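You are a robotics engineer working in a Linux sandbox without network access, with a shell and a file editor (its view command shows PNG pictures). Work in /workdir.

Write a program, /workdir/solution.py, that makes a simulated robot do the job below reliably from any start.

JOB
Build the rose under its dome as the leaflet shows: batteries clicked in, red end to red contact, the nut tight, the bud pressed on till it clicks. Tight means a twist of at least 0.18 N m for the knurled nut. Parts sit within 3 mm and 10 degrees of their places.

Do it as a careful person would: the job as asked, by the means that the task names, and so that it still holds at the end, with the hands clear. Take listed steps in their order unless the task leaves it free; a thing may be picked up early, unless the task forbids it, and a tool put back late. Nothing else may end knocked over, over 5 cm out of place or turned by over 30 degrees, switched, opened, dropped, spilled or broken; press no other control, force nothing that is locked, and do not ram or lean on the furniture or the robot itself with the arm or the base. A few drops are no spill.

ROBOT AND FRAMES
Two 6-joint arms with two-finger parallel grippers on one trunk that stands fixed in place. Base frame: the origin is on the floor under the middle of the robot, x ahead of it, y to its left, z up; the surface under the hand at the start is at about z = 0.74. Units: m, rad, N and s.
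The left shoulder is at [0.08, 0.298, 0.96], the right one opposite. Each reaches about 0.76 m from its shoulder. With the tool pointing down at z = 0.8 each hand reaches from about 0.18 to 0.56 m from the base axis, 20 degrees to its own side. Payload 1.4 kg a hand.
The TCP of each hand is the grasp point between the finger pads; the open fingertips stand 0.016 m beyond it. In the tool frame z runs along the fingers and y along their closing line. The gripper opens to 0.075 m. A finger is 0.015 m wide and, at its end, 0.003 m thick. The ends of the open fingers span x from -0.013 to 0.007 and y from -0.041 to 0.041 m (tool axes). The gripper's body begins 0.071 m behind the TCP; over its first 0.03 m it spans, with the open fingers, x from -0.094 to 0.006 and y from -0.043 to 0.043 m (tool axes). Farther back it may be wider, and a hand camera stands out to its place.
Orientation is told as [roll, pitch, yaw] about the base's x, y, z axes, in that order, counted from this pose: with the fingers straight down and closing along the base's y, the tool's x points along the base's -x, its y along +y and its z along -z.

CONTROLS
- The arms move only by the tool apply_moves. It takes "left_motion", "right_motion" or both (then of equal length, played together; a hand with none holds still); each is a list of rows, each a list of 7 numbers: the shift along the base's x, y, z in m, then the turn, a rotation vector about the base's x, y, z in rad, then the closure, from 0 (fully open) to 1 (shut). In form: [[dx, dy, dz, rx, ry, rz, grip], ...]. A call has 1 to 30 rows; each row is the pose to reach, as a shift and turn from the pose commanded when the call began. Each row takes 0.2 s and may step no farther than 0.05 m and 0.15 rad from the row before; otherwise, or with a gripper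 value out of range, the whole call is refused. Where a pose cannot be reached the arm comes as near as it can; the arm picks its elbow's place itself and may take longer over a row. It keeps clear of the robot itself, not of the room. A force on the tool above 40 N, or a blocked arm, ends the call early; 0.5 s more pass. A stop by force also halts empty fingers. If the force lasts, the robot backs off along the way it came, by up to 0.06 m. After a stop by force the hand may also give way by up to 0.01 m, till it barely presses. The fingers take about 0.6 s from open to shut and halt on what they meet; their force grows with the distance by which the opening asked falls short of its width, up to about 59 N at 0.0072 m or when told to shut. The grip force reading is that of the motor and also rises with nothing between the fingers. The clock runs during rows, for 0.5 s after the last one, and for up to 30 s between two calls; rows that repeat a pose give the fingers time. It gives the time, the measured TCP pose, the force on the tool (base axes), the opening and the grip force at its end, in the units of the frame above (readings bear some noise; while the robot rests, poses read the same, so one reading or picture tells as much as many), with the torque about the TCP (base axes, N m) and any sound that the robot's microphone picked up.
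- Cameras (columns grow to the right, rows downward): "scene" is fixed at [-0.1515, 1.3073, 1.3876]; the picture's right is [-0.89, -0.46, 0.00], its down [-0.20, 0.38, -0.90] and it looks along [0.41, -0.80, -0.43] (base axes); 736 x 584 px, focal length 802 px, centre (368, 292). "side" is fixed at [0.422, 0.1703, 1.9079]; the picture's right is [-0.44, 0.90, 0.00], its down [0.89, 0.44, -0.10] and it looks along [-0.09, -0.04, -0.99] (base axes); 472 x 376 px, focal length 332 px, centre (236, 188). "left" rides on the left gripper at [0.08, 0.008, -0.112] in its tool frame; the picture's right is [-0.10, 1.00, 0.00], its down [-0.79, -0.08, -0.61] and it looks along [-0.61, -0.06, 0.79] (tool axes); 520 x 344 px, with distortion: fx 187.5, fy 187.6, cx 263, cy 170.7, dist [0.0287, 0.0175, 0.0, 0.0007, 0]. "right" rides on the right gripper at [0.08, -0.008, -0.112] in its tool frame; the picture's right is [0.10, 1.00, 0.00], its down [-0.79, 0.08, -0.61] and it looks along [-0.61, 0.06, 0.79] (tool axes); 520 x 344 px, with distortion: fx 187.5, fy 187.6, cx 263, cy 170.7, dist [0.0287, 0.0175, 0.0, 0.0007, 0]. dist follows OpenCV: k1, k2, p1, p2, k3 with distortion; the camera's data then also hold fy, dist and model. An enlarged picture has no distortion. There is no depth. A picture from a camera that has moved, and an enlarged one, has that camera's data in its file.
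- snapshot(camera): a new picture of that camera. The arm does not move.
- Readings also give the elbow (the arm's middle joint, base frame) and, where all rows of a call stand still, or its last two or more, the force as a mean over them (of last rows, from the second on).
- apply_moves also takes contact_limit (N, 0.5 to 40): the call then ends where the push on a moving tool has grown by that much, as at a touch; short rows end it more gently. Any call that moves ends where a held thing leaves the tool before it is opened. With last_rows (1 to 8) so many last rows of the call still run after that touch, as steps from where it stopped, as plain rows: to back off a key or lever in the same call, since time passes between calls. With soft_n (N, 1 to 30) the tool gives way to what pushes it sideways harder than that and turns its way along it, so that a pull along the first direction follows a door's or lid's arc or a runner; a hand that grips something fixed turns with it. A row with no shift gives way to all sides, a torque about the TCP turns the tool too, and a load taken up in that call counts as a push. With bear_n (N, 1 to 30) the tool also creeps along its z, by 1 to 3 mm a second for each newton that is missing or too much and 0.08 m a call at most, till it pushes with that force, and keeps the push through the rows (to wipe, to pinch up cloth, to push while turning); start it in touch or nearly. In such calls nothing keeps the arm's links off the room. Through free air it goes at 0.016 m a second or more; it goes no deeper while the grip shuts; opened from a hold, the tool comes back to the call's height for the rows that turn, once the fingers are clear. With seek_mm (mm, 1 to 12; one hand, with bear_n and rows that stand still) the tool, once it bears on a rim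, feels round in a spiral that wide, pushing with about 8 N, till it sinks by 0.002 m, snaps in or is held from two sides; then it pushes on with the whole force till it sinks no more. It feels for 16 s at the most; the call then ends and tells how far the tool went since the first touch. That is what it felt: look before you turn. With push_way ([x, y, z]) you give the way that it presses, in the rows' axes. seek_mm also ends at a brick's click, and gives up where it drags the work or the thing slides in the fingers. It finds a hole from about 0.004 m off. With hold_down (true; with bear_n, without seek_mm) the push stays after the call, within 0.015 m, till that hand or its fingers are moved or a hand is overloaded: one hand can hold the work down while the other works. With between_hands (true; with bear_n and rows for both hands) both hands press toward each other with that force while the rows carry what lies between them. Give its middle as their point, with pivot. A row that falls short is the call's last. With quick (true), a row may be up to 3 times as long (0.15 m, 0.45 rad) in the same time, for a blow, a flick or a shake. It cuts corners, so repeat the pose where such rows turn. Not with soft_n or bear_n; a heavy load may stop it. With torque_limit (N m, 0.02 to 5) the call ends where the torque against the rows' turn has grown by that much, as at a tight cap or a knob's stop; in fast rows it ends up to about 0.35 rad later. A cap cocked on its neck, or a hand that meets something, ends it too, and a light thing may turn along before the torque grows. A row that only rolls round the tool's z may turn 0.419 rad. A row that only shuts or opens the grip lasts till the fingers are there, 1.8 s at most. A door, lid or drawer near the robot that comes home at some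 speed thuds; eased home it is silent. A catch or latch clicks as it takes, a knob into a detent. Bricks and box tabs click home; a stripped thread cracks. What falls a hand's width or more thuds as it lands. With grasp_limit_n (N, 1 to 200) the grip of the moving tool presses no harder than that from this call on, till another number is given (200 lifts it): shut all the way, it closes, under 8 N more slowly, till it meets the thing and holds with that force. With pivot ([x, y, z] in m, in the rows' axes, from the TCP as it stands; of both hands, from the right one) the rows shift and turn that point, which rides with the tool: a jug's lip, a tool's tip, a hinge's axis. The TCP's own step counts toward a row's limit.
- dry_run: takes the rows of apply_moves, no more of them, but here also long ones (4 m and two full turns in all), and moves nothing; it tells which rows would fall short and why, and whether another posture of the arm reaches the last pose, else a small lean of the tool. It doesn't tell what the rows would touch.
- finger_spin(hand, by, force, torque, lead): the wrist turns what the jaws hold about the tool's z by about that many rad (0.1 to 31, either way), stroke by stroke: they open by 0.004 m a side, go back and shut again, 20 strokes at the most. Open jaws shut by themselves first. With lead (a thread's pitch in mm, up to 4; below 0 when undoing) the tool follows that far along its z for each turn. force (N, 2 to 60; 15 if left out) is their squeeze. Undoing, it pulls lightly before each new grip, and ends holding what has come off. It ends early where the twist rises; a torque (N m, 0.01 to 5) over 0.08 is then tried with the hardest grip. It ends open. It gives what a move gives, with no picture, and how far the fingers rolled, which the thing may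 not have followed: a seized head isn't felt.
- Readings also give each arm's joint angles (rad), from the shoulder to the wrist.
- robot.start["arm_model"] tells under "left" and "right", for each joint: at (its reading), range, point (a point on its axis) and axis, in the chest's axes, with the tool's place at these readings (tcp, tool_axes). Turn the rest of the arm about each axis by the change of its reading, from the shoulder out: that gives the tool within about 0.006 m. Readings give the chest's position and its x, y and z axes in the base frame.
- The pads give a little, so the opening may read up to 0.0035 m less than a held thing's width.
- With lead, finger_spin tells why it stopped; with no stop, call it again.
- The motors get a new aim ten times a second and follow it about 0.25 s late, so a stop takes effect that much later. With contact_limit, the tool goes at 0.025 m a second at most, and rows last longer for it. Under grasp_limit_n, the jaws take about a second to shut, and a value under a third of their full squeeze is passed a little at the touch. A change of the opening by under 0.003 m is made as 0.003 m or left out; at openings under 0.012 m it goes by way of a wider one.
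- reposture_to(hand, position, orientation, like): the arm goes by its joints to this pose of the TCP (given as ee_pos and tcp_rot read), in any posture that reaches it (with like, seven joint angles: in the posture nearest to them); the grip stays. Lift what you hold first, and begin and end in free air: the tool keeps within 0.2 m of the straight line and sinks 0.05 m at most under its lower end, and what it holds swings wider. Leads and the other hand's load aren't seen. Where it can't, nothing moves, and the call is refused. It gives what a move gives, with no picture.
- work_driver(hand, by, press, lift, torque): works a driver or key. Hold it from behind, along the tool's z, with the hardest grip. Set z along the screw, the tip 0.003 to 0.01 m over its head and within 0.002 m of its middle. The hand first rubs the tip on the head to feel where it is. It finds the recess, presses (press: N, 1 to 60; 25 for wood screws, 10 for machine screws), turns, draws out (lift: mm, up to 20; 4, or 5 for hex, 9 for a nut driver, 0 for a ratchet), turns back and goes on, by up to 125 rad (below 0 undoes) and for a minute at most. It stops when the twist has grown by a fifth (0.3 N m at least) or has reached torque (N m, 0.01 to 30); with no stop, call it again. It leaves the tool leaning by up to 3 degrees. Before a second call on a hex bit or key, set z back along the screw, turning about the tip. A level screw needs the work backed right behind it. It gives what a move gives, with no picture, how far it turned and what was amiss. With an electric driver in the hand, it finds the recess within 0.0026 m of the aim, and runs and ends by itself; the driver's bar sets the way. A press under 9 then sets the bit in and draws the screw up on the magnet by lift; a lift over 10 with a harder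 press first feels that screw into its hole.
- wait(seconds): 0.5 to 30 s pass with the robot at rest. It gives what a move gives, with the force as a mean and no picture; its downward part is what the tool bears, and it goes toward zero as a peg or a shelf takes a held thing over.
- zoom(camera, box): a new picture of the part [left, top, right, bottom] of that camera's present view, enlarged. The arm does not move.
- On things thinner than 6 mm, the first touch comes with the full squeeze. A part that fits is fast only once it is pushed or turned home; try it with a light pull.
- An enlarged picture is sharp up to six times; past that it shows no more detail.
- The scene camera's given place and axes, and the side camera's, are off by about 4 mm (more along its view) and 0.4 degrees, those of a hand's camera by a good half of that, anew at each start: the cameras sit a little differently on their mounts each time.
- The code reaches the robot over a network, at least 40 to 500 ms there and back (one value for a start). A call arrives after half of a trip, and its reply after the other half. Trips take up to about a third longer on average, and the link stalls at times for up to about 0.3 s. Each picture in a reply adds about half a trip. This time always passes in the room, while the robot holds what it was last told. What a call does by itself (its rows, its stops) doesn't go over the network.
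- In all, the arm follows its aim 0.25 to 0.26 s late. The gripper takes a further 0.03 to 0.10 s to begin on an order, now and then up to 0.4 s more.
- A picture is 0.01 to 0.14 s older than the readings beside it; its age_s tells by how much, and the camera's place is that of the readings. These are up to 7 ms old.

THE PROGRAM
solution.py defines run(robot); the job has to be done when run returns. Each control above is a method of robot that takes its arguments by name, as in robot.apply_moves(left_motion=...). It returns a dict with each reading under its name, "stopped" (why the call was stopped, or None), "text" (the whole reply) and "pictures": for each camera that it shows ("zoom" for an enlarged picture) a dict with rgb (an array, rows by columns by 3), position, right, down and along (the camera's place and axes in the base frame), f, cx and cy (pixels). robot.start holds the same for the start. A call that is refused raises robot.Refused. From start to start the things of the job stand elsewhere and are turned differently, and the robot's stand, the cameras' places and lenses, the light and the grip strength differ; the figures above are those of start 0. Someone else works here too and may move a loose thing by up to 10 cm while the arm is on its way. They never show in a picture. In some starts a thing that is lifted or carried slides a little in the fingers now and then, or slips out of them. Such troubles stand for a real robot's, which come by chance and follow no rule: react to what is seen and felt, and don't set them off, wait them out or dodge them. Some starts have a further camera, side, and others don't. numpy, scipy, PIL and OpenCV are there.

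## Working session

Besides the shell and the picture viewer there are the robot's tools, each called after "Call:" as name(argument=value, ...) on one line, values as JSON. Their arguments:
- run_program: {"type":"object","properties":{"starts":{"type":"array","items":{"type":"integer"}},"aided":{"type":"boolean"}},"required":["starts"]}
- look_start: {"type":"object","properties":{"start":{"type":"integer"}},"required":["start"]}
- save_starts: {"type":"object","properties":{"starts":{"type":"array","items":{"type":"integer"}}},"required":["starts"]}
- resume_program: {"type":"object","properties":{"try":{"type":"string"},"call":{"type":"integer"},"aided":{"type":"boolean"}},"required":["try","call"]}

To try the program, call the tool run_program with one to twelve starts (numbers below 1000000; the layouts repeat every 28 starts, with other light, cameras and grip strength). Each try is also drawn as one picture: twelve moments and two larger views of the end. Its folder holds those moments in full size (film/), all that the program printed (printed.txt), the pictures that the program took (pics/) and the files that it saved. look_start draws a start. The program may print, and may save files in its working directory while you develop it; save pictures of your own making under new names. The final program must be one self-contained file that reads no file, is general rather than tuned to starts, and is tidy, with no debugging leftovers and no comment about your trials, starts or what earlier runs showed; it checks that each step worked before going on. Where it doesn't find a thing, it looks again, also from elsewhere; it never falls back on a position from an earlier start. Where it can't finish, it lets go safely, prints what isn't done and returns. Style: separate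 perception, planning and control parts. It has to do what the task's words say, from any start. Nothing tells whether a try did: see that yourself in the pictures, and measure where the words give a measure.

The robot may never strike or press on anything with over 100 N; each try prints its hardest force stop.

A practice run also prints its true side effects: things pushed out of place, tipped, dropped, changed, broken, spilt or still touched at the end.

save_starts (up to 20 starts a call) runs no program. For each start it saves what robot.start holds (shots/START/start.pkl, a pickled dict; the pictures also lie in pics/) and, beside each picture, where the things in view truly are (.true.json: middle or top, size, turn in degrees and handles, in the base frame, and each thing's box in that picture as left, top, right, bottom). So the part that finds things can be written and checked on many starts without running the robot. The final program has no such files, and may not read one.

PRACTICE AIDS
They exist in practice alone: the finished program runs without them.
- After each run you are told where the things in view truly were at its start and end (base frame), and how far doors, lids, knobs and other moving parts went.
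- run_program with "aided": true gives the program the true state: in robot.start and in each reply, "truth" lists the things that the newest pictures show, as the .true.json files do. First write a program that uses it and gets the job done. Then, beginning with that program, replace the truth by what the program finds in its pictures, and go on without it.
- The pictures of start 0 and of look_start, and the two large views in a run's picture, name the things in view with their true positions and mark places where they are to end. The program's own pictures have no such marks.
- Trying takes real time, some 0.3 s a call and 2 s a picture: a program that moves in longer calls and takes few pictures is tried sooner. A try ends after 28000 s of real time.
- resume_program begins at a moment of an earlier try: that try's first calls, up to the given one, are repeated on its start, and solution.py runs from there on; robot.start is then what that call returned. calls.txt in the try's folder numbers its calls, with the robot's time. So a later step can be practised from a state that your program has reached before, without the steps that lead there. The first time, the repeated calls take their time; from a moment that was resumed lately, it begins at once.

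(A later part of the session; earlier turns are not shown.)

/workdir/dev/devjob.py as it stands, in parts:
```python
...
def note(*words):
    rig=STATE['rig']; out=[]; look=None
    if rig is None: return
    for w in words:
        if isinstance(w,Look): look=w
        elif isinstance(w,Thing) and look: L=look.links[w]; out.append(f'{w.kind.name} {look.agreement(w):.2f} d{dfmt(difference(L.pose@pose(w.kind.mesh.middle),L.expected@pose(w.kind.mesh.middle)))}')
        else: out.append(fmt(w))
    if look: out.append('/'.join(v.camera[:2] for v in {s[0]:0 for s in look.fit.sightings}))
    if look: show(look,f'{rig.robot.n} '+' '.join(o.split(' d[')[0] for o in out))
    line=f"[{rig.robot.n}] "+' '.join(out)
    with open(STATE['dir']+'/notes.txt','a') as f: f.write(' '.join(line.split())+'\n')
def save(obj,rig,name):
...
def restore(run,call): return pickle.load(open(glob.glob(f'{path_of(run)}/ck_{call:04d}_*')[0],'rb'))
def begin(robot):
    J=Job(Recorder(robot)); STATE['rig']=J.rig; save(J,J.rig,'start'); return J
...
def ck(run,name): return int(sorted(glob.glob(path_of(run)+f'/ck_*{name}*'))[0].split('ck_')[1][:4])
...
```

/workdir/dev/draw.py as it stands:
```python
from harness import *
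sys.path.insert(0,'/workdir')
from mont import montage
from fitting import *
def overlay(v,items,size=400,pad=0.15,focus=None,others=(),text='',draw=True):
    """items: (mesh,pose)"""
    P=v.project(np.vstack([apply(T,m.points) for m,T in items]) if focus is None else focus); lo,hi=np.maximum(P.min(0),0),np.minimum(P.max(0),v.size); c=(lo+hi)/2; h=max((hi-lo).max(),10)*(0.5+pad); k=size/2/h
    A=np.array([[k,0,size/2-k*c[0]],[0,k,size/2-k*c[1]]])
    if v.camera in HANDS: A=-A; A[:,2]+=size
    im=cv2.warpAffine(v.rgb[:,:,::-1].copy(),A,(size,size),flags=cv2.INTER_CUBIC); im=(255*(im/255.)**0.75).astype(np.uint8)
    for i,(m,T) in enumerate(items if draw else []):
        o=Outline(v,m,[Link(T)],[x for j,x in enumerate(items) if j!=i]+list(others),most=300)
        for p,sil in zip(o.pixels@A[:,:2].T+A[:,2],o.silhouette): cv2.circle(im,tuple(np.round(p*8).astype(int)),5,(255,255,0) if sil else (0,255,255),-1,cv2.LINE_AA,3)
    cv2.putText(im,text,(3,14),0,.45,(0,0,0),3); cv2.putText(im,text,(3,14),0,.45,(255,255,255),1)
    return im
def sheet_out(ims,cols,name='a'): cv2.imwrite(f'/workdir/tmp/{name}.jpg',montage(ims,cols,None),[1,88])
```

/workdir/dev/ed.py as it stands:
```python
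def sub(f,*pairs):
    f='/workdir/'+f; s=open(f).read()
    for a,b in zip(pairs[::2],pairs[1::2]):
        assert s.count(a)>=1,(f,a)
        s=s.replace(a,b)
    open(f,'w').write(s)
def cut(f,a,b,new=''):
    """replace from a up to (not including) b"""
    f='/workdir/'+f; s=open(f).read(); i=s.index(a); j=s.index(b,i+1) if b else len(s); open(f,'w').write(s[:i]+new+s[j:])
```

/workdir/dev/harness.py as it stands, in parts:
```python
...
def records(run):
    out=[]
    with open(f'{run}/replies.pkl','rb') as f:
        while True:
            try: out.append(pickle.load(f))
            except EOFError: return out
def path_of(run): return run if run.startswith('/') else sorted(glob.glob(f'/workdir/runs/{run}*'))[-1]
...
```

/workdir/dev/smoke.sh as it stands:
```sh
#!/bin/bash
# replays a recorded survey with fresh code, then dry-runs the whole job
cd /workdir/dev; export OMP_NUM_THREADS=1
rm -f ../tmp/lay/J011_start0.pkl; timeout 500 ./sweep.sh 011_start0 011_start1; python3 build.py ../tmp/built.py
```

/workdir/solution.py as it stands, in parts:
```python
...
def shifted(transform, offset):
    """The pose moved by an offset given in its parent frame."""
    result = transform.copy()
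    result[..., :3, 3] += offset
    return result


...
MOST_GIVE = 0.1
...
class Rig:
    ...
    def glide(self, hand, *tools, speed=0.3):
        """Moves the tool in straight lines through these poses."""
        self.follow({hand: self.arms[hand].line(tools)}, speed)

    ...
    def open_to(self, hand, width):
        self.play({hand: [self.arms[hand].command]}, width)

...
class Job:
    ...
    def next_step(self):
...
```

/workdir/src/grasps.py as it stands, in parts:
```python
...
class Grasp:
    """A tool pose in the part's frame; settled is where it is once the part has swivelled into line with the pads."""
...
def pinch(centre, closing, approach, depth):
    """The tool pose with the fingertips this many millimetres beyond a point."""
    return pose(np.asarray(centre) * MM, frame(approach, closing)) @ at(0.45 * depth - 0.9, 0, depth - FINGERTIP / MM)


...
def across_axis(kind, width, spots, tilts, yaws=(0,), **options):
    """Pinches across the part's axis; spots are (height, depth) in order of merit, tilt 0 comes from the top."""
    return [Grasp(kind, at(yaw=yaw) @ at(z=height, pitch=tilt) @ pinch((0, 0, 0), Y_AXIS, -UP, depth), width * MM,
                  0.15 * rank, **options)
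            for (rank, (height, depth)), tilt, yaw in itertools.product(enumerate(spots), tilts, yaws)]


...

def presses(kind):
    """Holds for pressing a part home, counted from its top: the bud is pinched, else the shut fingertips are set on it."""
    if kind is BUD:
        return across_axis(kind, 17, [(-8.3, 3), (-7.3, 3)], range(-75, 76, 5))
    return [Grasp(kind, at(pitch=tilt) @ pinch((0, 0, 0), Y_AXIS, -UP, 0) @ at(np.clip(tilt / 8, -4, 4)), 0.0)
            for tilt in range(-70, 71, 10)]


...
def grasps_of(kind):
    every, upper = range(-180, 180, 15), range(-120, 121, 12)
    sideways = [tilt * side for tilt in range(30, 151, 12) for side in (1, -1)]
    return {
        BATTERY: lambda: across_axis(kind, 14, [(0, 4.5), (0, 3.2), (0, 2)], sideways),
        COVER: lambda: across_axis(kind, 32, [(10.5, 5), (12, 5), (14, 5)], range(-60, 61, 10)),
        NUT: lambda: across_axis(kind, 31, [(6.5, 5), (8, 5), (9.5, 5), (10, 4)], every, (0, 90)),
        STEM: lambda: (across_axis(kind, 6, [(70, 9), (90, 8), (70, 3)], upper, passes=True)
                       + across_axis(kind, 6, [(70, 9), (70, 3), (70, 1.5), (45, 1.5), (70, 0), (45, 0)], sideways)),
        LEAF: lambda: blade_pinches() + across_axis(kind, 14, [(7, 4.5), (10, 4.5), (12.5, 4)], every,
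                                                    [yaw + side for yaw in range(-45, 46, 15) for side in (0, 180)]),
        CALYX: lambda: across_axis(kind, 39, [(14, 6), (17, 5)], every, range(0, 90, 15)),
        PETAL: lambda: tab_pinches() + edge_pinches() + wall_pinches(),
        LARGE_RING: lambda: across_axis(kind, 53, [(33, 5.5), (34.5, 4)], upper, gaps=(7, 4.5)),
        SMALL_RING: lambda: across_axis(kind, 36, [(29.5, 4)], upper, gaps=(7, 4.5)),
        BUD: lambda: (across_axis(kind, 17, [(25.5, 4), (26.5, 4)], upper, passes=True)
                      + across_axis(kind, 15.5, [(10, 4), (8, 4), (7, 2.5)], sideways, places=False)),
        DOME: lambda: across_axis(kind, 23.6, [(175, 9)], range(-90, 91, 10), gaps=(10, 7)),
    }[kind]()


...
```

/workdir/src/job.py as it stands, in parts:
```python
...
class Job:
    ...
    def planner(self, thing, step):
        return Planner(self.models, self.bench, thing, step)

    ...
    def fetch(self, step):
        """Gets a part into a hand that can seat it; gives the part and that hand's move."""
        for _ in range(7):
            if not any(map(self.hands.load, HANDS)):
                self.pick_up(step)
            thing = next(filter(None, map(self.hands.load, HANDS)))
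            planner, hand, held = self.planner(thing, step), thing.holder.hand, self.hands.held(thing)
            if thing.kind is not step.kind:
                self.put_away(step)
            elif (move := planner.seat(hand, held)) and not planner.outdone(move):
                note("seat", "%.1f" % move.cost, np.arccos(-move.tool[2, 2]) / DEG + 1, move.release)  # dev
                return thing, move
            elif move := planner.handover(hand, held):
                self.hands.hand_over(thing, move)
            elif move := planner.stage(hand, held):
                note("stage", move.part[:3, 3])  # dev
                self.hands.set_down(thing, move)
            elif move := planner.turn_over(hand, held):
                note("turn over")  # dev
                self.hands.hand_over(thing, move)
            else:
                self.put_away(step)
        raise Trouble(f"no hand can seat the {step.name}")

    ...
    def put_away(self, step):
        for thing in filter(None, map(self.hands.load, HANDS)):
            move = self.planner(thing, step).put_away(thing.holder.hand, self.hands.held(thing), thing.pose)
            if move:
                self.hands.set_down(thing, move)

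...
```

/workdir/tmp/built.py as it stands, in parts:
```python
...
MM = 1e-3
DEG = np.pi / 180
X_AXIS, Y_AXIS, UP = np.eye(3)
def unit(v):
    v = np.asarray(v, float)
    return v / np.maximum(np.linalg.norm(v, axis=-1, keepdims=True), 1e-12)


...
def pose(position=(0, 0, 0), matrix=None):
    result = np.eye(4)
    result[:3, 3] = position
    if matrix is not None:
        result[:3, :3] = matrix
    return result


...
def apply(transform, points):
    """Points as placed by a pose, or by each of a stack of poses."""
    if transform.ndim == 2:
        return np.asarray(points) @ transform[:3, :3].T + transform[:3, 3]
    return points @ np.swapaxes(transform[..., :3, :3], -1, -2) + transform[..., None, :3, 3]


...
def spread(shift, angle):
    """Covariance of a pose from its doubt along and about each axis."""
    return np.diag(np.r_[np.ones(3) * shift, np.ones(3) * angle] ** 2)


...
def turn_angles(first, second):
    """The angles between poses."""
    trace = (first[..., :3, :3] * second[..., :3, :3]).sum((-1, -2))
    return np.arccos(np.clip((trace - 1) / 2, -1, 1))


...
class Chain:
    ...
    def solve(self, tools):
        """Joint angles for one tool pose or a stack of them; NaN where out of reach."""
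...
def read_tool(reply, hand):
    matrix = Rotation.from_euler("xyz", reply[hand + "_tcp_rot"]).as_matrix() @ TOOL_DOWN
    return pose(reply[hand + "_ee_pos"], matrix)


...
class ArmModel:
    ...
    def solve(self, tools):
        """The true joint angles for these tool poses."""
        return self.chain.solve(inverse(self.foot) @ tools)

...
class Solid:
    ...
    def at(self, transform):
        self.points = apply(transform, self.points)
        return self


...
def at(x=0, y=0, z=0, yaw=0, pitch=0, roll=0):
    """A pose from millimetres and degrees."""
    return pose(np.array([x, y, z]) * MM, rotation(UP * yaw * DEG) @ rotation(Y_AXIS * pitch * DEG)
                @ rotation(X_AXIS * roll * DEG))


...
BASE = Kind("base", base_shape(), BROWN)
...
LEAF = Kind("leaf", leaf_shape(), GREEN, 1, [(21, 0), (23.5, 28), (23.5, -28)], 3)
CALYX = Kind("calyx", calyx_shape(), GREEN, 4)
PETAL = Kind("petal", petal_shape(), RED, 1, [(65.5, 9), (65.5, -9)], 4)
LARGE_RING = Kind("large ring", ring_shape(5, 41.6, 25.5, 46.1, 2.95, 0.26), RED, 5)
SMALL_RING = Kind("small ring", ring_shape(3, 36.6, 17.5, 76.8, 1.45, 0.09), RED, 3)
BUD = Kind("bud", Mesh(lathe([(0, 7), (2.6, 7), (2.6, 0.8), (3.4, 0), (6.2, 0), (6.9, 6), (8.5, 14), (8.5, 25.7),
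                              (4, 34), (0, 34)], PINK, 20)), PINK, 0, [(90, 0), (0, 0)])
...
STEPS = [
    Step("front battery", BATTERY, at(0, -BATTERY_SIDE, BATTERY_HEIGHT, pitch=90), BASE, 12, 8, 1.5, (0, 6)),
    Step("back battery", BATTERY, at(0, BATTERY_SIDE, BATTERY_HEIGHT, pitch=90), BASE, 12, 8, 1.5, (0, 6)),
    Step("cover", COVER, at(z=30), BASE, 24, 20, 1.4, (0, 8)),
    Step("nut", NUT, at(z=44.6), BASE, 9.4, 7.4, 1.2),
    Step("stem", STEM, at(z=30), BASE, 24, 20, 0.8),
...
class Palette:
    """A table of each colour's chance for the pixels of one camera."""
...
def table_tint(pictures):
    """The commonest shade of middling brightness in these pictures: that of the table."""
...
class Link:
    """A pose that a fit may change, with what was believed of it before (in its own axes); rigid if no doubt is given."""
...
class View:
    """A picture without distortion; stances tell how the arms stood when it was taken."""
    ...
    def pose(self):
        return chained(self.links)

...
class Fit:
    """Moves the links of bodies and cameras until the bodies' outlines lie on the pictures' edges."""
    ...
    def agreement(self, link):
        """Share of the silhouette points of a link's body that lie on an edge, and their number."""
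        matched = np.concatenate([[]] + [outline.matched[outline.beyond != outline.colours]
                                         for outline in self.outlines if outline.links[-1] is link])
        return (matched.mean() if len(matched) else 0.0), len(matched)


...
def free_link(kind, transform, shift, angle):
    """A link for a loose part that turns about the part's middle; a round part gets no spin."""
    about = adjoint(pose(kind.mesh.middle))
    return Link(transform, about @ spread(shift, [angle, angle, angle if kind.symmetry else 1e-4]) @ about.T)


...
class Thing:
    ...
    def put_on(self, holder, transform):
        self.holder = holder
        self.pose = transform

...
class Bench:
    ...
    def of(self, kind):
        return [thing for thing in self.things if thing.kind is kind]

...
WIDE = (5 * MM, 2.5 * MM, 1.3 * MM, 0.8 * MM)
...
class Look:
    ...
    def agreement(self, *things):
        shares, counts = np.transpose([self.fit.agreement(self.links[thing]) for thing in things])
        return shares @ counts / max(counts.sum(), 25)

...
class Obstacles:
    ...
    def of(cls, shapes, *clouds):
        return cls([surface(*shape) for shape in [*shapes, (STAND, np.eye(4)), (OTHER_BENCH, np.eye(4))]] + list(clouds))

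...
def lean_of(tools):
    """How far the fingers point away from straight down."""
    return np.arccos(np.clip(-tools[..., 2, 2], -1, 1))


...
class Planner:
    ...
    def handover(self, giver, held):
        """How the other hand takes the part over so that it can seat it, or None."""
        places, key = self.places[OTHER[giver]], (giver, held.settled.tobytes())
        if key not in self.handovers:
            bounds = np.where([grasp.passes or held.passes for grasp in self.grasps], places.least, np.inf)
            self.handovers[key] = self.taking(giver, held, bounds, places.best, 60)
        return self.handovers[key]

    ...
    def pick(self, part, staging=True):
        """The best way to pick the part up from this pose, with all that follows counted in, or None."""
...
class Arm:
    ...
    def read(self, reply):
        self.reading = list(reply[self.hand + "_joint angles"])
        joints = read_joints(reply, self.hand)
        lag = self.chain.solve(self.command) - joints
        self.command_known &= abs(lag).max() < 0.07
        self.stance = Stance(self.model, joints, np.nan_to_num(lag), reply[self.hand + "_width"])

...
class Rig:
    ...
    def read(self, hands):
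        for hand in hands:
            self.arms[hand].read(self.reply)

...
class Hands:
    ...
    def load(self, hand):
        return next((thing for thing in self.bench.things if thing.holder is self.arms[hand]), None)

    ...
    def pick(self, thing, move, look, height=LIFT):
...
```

View /workdir/tmp/a.jpg

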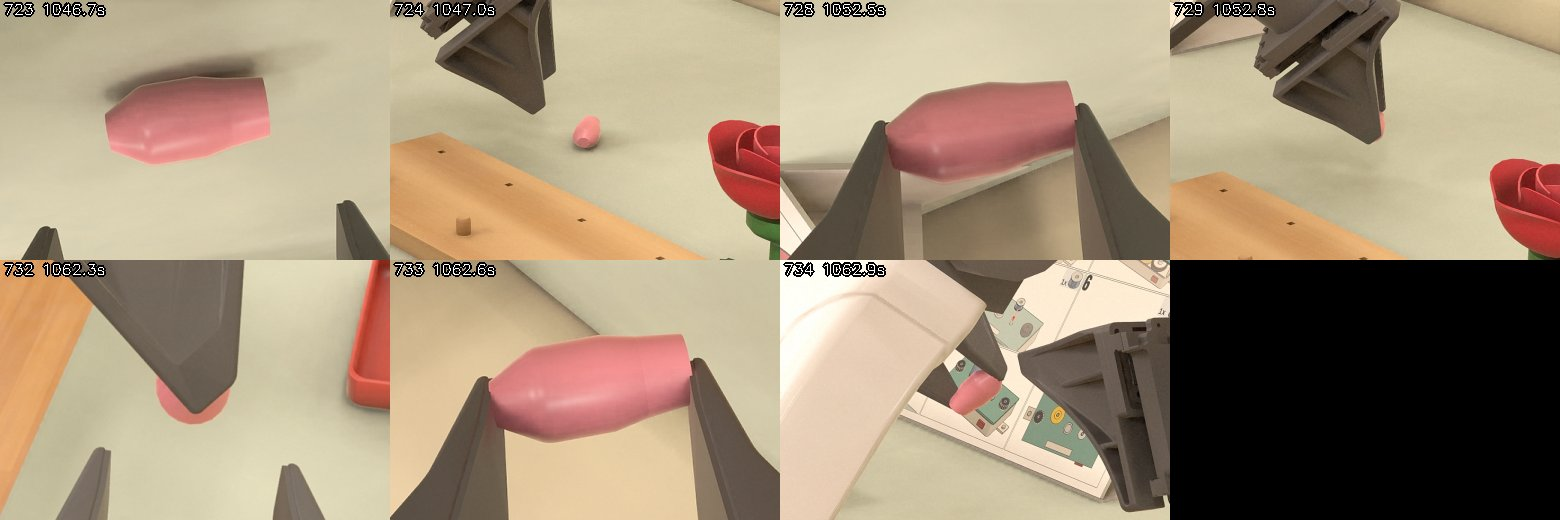

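```bash
cd /workdir/dev; export OMP_NUM_THREADS=1; cat > t2.py <<'E'
from devjob import *
import json
r=path_of('042_start119')
calls=[l.split() for l in open(r+'/calls.txt') if l[0].isdigit()]
shots=[int(c[0]) for c in calls if c[3] in ('zoom','snapshot')]
files=sorted((f for f in glob.glob(r+'/pics/*.png') if not os.path.basename(f).startswith('000_')),key=lambda f:int(os.path.basename(f).split('_')[0]))
F=dict(zip(shots[::-1],files[::-1]))
pal=Palette(table_tint([cv2.imread(F[683])[:,:,::-1]]))
base=pose([.5245,.088,.74])@at(yaw=66)
def view(n,p=None):
    j=json.load(open(F[n][:-3]+'json')); j['rgb']=cv2.imread(F[n])[:,:,::-1]; v=View('scene',j,{}); v.palette=p or pal; v.links=[Link(v.given,spread(5*MM,.006))]; return v
ims=[]
for ns in ([715],[719],[730],[743]):
    V=[view(n) for n in ns]
    for v in V:
        cal=[Link(base@at(z=96))]; 
        Fit([(v,CALYX.mesh,cal)]+[(v,PETAL.mesh,[Link(base@s.seat)]) for s in STEPS if s.kind is PETAL]).solve([9*MM,6*MM,4*MM,2*MM,1*MM])
        v.links=[Link(v.pose)]
    best=None
    for dx in (-8,0,8):
      for dy in (-8,0,8):
        L=free_link(BUD,base@at(dx,dy,138),4*MM,10*DEG)
        f=Fit([(v,BUD.mesh,[L]) for v in V],lambda v:[(SMALL_RING.mesh,base@at(z=125)),(LARGE_RING.mesh,base@at(z=115))]).solve(WIDE)
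        a=f.agreement(L)[0]
        if best is None or a>best[0]: best=(a,L.pose)
    T=best[1]; print(ns,'%.2f'%best[0],'top',(apply(T,[0,0,.034])-base[:3,3])*1e3,'axis',T[:3,2])
E
python3 t2.py
```

```text
[715] 0.77 top [  3.9281 -12.8988 169.4457] axis [ 0.1675 -0.4562  0.874 ]
[719] 0.85 top [  2.7404 -10.2143 170.2223] axis [-0.0124  0.0212  0.9997]
[730] 0.87 top [ -8.5938  -8.1761 169.049 ] axis [-0.303  -0.0542  0.9514]
[743] 0.91 top [ -9.7401  -4.0932 169.6696] axis [-0.2767 -0.0626  0.9589]
```

```bash
cd /workdir/dev; export OMP_NUM_THREADS=1; cat > t2.py <<'E'
from devjob import *
import re
for d in sorted(glob.glob('/workdir/runs/03[4-9]_*')+glob.glob('/workdir/runs/04[01]_*')):
    if not os.path.exists(d+'/notes.txt'): continue
    t=open(d+'/notes.txt').read()
    if '===== small ring' not in t: continue
    t=t.split('===== small ring')[-1].split('===== bud')[0]
    sn=re.findall(r'\[(\d+)\] snap (\d+) \[.*\] (\w+) ([\d.]+)',t)
    if not sn: continue
    log={n:(name,kw,r) for n,name,kw,r in records(d)}
    for n,f,ok,give in sn:
        n=int(n); kw=log[n][1]; h=[k for k in kw if k.endswith('_motion')][0][:-7]
        m=n-2
        while h+'_ee_pos' not in log[m][2]: m-=1
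        T=[read_tool(log[k][2],h) for k in (m,n-1,n)]; p=[apply(x,[0,0,.012]) for x in T]
        rad=unit((p[0]-[.08,.298*(1 if h=='left' else -1),0])*(1,1,0)); A=np.array([rad,np.cross(UP,rad),UP])
        print(os.path.basename(d)[:12].ljust(12),'poke' if 'poke' in t[:t.index(f'[{n}] snap')] else 'grip',f,ok[0],give,'lean %.0f'%(lean_of(T[0])/DEG),'close.rad %.1f'%abs(T[0][:3,1]@rad),'drift',(A@(p[1]-p[0])*1e3).round(1),'after',(A@(p[2]-p[0])*1e3).round(1),'F',(A@log[n-1][2][h+'_force']).round(0),'turn %.0f'%(turn_angles(T[0],T[1])/DEG))
E
python3 t2.py
```

```text
034_start41  poke 16 T 57.0 lean 16 close.rad 0.5 drift [ 0.4  0.1 -4.3] after [ 0.   0.7 -1.5] F [ 2. -0. 16.] turn 0
034_start44  grip 16 T 80.2 lean 62 close.rad 0.9 drift [-1.3 -1.3 -6.4] after [ 0.1  0.  -1.3] F [-0.  0. 16.] turn 2
034_start63  poke 16 T 70.5 lean 21 close.rad 0.4 drift [ 0.1 -0.3 -6.8] after [ 1.4 -0.2 -3.1] F [-1.  0. 15.] turn 1
034_start64  grip 16 F 65.2 lean 12 close.rad 0.9 drift [-3.   0.8 -4.5] after [-2.1 -1.2 -0.8] F [-2. -0. 15.] turn 2
034_start64  grip 21 T 85.8 lean 11 close.rad 0.9 drift [-2.8  1.  -5.7] after [-0.1 -0.5 -1.1] F [-1.  0. 19.] turn 1
035_start38  poke 16 T 42.9 lean 10 close.rad 0.7 drift [-0.9 -0.7 -3.3] after [-0.3 -0.5 -1.1] F [-0.  0. 16.] turn 0
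035_start40  poke 16 T 49.9 lean 12 close.rad 0.2 drift [-0.4  0.3 -4.3] after [-1.5  1.7 -1.4] F [ 1.  1. 15.] turn 0
035_start42  grip 16 T 61.6 lean 25 close.rad 0.6 drift [-2.8 -1.3 -4.2] after [-2.  -3.7 -1.4] F [-2. -0. 14.] turn 1
035_start87  poke 16 T 115.6 lean 37 close.rad 0.1 drift [-2.4  0.8 -8.2] after [ 0.3  1.1 -2.4] F [-0. -1. 15.] turn 2
035_start89  poke 16 F 28.5 lean 8 close.rad 0.7 drift [-0.3  1.3 -2.9] after [-0.4  1.4 -0.3] F [-2. -0. 14.] turn 0
035_start89  poke 21 T 37.4 lean 8 close.rad 0.7 drift [ 0.6 -2.1 -4.1] after [ 0.8 -3.  -1.4] F [-2.  0. 17.] turn 1
036_start43  grip 16 T 80.9 lean 72 close.rad 0.8 drift [-2.9  0.5 -5.4] after [-1.4  1.2 -1.3] F [-0. -1. 16.] turn 1
036_start46  grip 16 F 86.6 lean 75 close.rad 0.7 drift [-1.2 -0.6 -5.7] after [ 0.   2.2 -0.2] F [-0. -0. 14.] turn 1
036_start46  poke 16 T 47.2 lean 13 close.rad 0.6 drift [-0.2  0.2 -4.1] after [ 0.5  0.7 -0.8] F [ 1.  0. 15.] turn 0
036_start48  poke 16 T 59.0 lean 16 close.rad 0.5 drift [-0.5  2.  -4.2] after [ 0.3  2.4 -1.7] F [-4. -0. 14.] turn 0
036_start49  grip 16 T 61.0 lean 61 close.rad 0.9 drift [-3.4  1.2 -4.4] after [-0.6 -1.2 -0.9] F [-0. -1. 14.] turn 1
040_start52  poke 16 T 49.4 lean 10 close.rad 0.2 drift [-0.5  0.5 -3.3] after [-0.6  0.8 -1.8] F [ 2. -0. 17.] turn 0
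040_start53  grip 16 F 51.1 lean 15 close.rad 0.5 drift [-0.1  0.2 -3. ] after [ 0.5  0.4 -0.2] F [-1.  0. 15.] turn 0
040_start53  grip 21 T 67.0 lean 15 close.rad 0.5 drift [-1.7 -0.5 -4.6] after [-1.3 -1.  -1.3] F [-1.  0. 19.] turn 0
040_start54  poke 16 T 51.2 lean 11 close.rad 0.1 drift [ 0.4 -1.9 -4.7] after [ 0.5 -2.  -1.7] F [ 2.  1. 17.] turn 1
040_start55  poke 16 T 46.8 lean 10 close.rad 0.5 drift [ 0. -2. -4.] after [ 0.5 -2.1 -1.5] F [ 0.  0. 16.] turn 1
040_start56  grip 16 T 48.3 lean 10 close.rad 0.2 drift [ 0.3  0.8 -3.9] after [ 0.2  1.6 -2.2] F [-0.  0. 16.] turn 1
041_start103 grip 16 T 44.1 lean 17 close.rad 0.4 drift [-1.   0.1 -4.7] after [-2.   0.2 -1.5] F [-3. -0. 15.] turn 1
041_start115 poke 16 T 117.9 lean 37 close.rad 0.1 drift [-4.2 -1.5 -8.2] after [-0.9 -2.3 -3. ] F [-0.  1. 14.] turn 1
041_start117 poke 16 F 26.8 lean 9 close.rad 0.3 drift [ 0.2  0.5 -2.7] after [-0.2  0.8  0.1] F [-1. -0. 14.] turn 0
041_start117 poke 21 T 35.1 lean 9 close.rad 0.3 drift [ 0.5 -0.3 -4.1] after [ 0.4 -0.6 -1.3] F [ 0.  1. 18.] turn 0
041_start129 grip 16 T 53.5 lean 7 close.rad 0.4 drift [-0.5 -1.2 -2.9] after [-0.4 -0.4 -2.1] F [-3.  0. 13.] turn 1
041_start58  poke 16 T 44.8 lean 10 close.rad 0.0 drift [-0.5  1.7 -3. ] after [-0.3  0.5 -1.1] F [ 1. -0. 16.] turn 1
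041_start60  poke 16 F 41.2 lean 12 close.rad 0.7 drift [-0.3 -0.2 -3.3] after [ 0.7 -0.8 -0.6] F [ 1. -0. 14.] turn 0
041_start60  poke 21 T 54.1 lean 12 close.rad 0.7 drift [-1.9 -0.6 -4.6] after [-1.1 -1.3 -0.9] F [ 2.  0. 20.] turn 0
041_start62  grip 16 F 73.5 lean 26 close.rad 0.2 drift [-2.1 -0.1 -3.6] after [0.6 0.  0.2] F [-1.  0. 15.] turn 1
041_start62  grip 21 T 95.8 lean 26 close.rad 0.2 drift [-4.2 -0.1 -6. ] after [-0.7  0.4 -1.5] F [-1.  0. 19.] turn 1
041_start65  grip 16 T 67.8 lean 24 close.rad 0.7 drift [-1.2  0.5 -6.7] after [ 0.8  2.  -2.7] F [-3.  0. 14.] turn 1
041_start95  poke 16 T 50.1 lean 10 close.rad 0.4 drift [ 0.   0.4 -4. ] after [ 0.5  0.5 -2. ] F [ 0.  1. 17.] turn 1
```

```bash
cd /workdir; export OMP_NUM_THREADS=1; cat > dev/t.py <<'E'
from ed import *
sub('src/grasps.py','''def presses(kind):''','''def cone_pinches():
    """The top of a bud is all that stands out when it leans in the flower."""
    return [Grasp(BUD, at(z=31, pitch=tilt) @ at(roll=roll) @ pinch((0, 0, 0), Y_AXIS, -UP, depth), (11 + depth) * MM,
                  5 - 0.3 * depth, gaps=(6, 4), places=False)
            for depth in (6, 4.5, 3) for tilt in range(-45, 46, 15) for roll in (-8, 0, 8)]


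def presses(kind):''',
'''        BUD: lambda: (across_axis(kind, 17, [(25.5, 4), (26.5, 4)], upper, passes=True)
''','''        BUD: lambda: (across_axis(kind, 17, [(25.5, 4), (26.5, 4)], upper, passes=True) + cone_pinches()
''')
sub('src/job.py','''            elif move := planner.handover(hand, held):''','''            elif firm and (move := planner.handover(hand, held)):''',
'''            if thing.kind is not step.kind:
                self.put_away(step)
            elif (move''','''            firm = thing.kind in (PETAL, LEAF) or self.hands.grasp in planner.grasps
            if thing.kind is not step.kind:
                self.put_away(step)
            elif (move''')
E
python3 dev/t.py; cd dev; cat > t2.py <<'E'
from devjob import *
for run in ['041_start58','041_start115','041_start117','041_start65','041_start129']:
    J=restore(run,ck(run,'smallring')); bud=J.bench.of(BUD)[0]; base=J.bench.of(BASE)[0]; step=STEPS[-2]; out=[]
    for yaw in range(0,360,60):
        bud.put_on(None,base.pose@at(yaw=yaw)@at(2,0,139.5,pitch=15))
        P=J.planner(bud,step); m=P.pick(bud.pose)
        out.append(m and '%s %.1f w%.1f o%.0f %.0f'%(m.hand[0],m.cost,m.grasp.width*1e3,m.opening*1e3,lean_of(m.tool)/DEG))
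    print(run,out)
E
python3 t2.py
```

```text
041_start58 ['r 7.3 w17.0 o29 12', 'r 3.2 w17.0 o31 13', 'r 7.6 w17.0 o29 19', 'r 7.4 w17.0 o29 16', 'r 7.4 w17.0 o29 12', 'r 1.7 w17.0 o26 15']
041_start115 [None, 'r 8.1 w17.0 o29 34', 'r 5.0 w17.0 o31 20', 'r 7.8 w17.0 o29 24', 'r 8.3 w17.0 o29 57', 'r 8.3 w17.0 o25 37']
041_start117 ['r 1.0 w17.0 o31 10', 'r 1.2 w17.0 o31 10', 'r 1.7 w17.0 o23 9', 'r 1.0 w17.0 o31 7', 'r 1.2 w17.0 o31 14', 'r 1.2 w17.0 o31 15']
041_start65 ['r 3.1 w17.0 o23 22', 'r 7.5 w17.0 o29 30', 'r 7.9 w17.0 o29 23', 'r 3.1 w17.0 o23 22', 'r 7.9 w17.0 o29 30', 'r 7.5 w17.0 o29 23']
041_start129 ['r 1.7 w17.0 o31 13', 'r 7.9 w17.0 o29 40', 'r 7.8 w17.0 o29 16', 'l 7.7 w17.0 o29 25', 'r 7.5 w17.0 o29 19', 'r 1.6 w17.0 o31 21']
```

```bash
cd /workdir; export OMP_NUM_THREADS=1; sed -i 's/5 - 0.3 \* depth, gaps=(6, 4), places=False)/10 - 0.3 * depth, gaps=(6, 4), places=False)/' src/grasps.py; cd dev; sed -i 's/at(2,0,139.5,pitch=15)/at(2,0,139,pitch=18.5)/' t2.py; python3 t2.py;  sed -i 's/at(2,0,139,pitch=18.5)/at(8,0,137,pitch=2)/' t2.py; python3 t2.py
```

```text
041_start58 ['r 12.5 w17.0 o29 9', 'r 12.8 w17.0 o29 21', 'r 12.9 w17.0 o29 32', 'r 12.6 w17.0 o29 28', 'r 1.8 w17.0 o23 22', 'r 12.3 w17.0 o29 12']
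041_start115 [None, 'r 13.7 w17.0 o29 27', 'r 5.1 w17.0 o31 21', 'r 13.1 w17.0 o29 25', None, None]
041_start117 ['r 12.4 w17.0 o29 12', 'r 12.5 w17.0 o29 2', 'r 12.5 w17.0 o29 17', 'r 12.4 w17.0 o29 5', 'r 1.2 w17.0 o26 26', 'r 1.7 w17.0 o23 18']
041_start65 ['r 12.3 w17.0 o29 11', 'r 12.5 w17.0 o29 10', 'r 13.0 w17.0 o29 25', 'r 13.0 w17.0 o29 27', 'r 12.9 w17.0 o29 22', 'r 12.6 w17.0 o29 18']
041_start129 ['r 12.4 w17.0 o29 17', 'r 12.9 w17.0 o29 21', 'r 12.9 w17.0 o29 13', 'l 12.9 w17.0 o29 25', 'r 12.6 w17.0 o29 28', 'r 1.6 w17.0 o31 22']
041_start58 ['r 1.2 w17.0 o31 11', 'r 12.4 w17.0 o29 15', 'r 12.3 w17.0 o29 16', 'r 12.4 w17.0 o29 15', 'r 1.2 w17.0 o31 13', 'r 1.1 w17.0 o31 13']
041_start115 ['r 5.3 w17.0 o26 47', 'r 13.4 w17.0 o29 28', 'r 4.9 w17.0 o31 36', 'r 13.2 w17.0 o29 32', 'r 14.9 w14.0 o22 31', 'r 14.6 w15.5 o28 31']
041_start117 ['r 1.0 w17.0 o31 12', 'r 1.6 w17.0 o31 22', 'r 1.3 w17.0 o31 12', 'r 12.3 w17.0 o29 15', 'r 0.8 w17.0 o31 13', 'r 1.0 w17.0 o31 13']
041_start65 ['r 2.5 w17.0 o31 25', 'r 2.8 w17.0 o26 24', 'r 12.4 w17.0 o29 17', 'r 12.7 w17.0 o29 15', 'r 12.4 w17.0 o29 17', 'r 2.8 w17.0 o31 13']
041_start129 ['r 1.5 w17.0 o31 12', 'r 12.5 w17.0 o29 17', 'r 12.6 w17.0 o29 15', 'r 12.4 w17.0 o29 16', 'r 1.6 w17.0 o31 12', 'r 1.4 w17.0 o31 24']
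```

```bash
cd /workdir; export OMP_NUM_THREADS=1; cat >> dev/devjob.py <<'E'
def tip_bud(J,seed):
    """the first press on the bud pushes it aside instead"""
    import fitter
    plain=fitter.snap; left=[1]
    def snap(rig,hand,goal,most):
        if left and J.next_step().kind is BUD:
            if most<=MOST_GIVE: return
            left.pop(); a=seed*2.4; arm=rig.arms[hand]; rig.open_to(hand,.019)
            rig.glide(hand,shifted(arm.pose,[.009*np.cos(a),.009*np.sin(a),0]),speed=.1); note('TIPPED'); print('tipped the bud'); return
        plain(rig,hand,goal,most)
    fitter.snap=snap
def start_number(): return int(os.getcwd().split('start')[-1])
E
cat > dev/full.py <<'E'
import sys; sys.path.insert(0,'/workdir/dev')
from devjob import *
def run(robot):
    J=begin(robot)
    if 280<=start_number()<560: tip_bud(J,start_number())
    J.run()
E
cp solution.py tmp/solution_042.py; cp dev/full.py solution.py; dev/smoke.sh 2>&1 | tail
```

```text
011_start0 63s robot 543s
011_start1 29s robot 583s
twice: {}
unused: []
undefined: set()
lines 4064 longest 132
```

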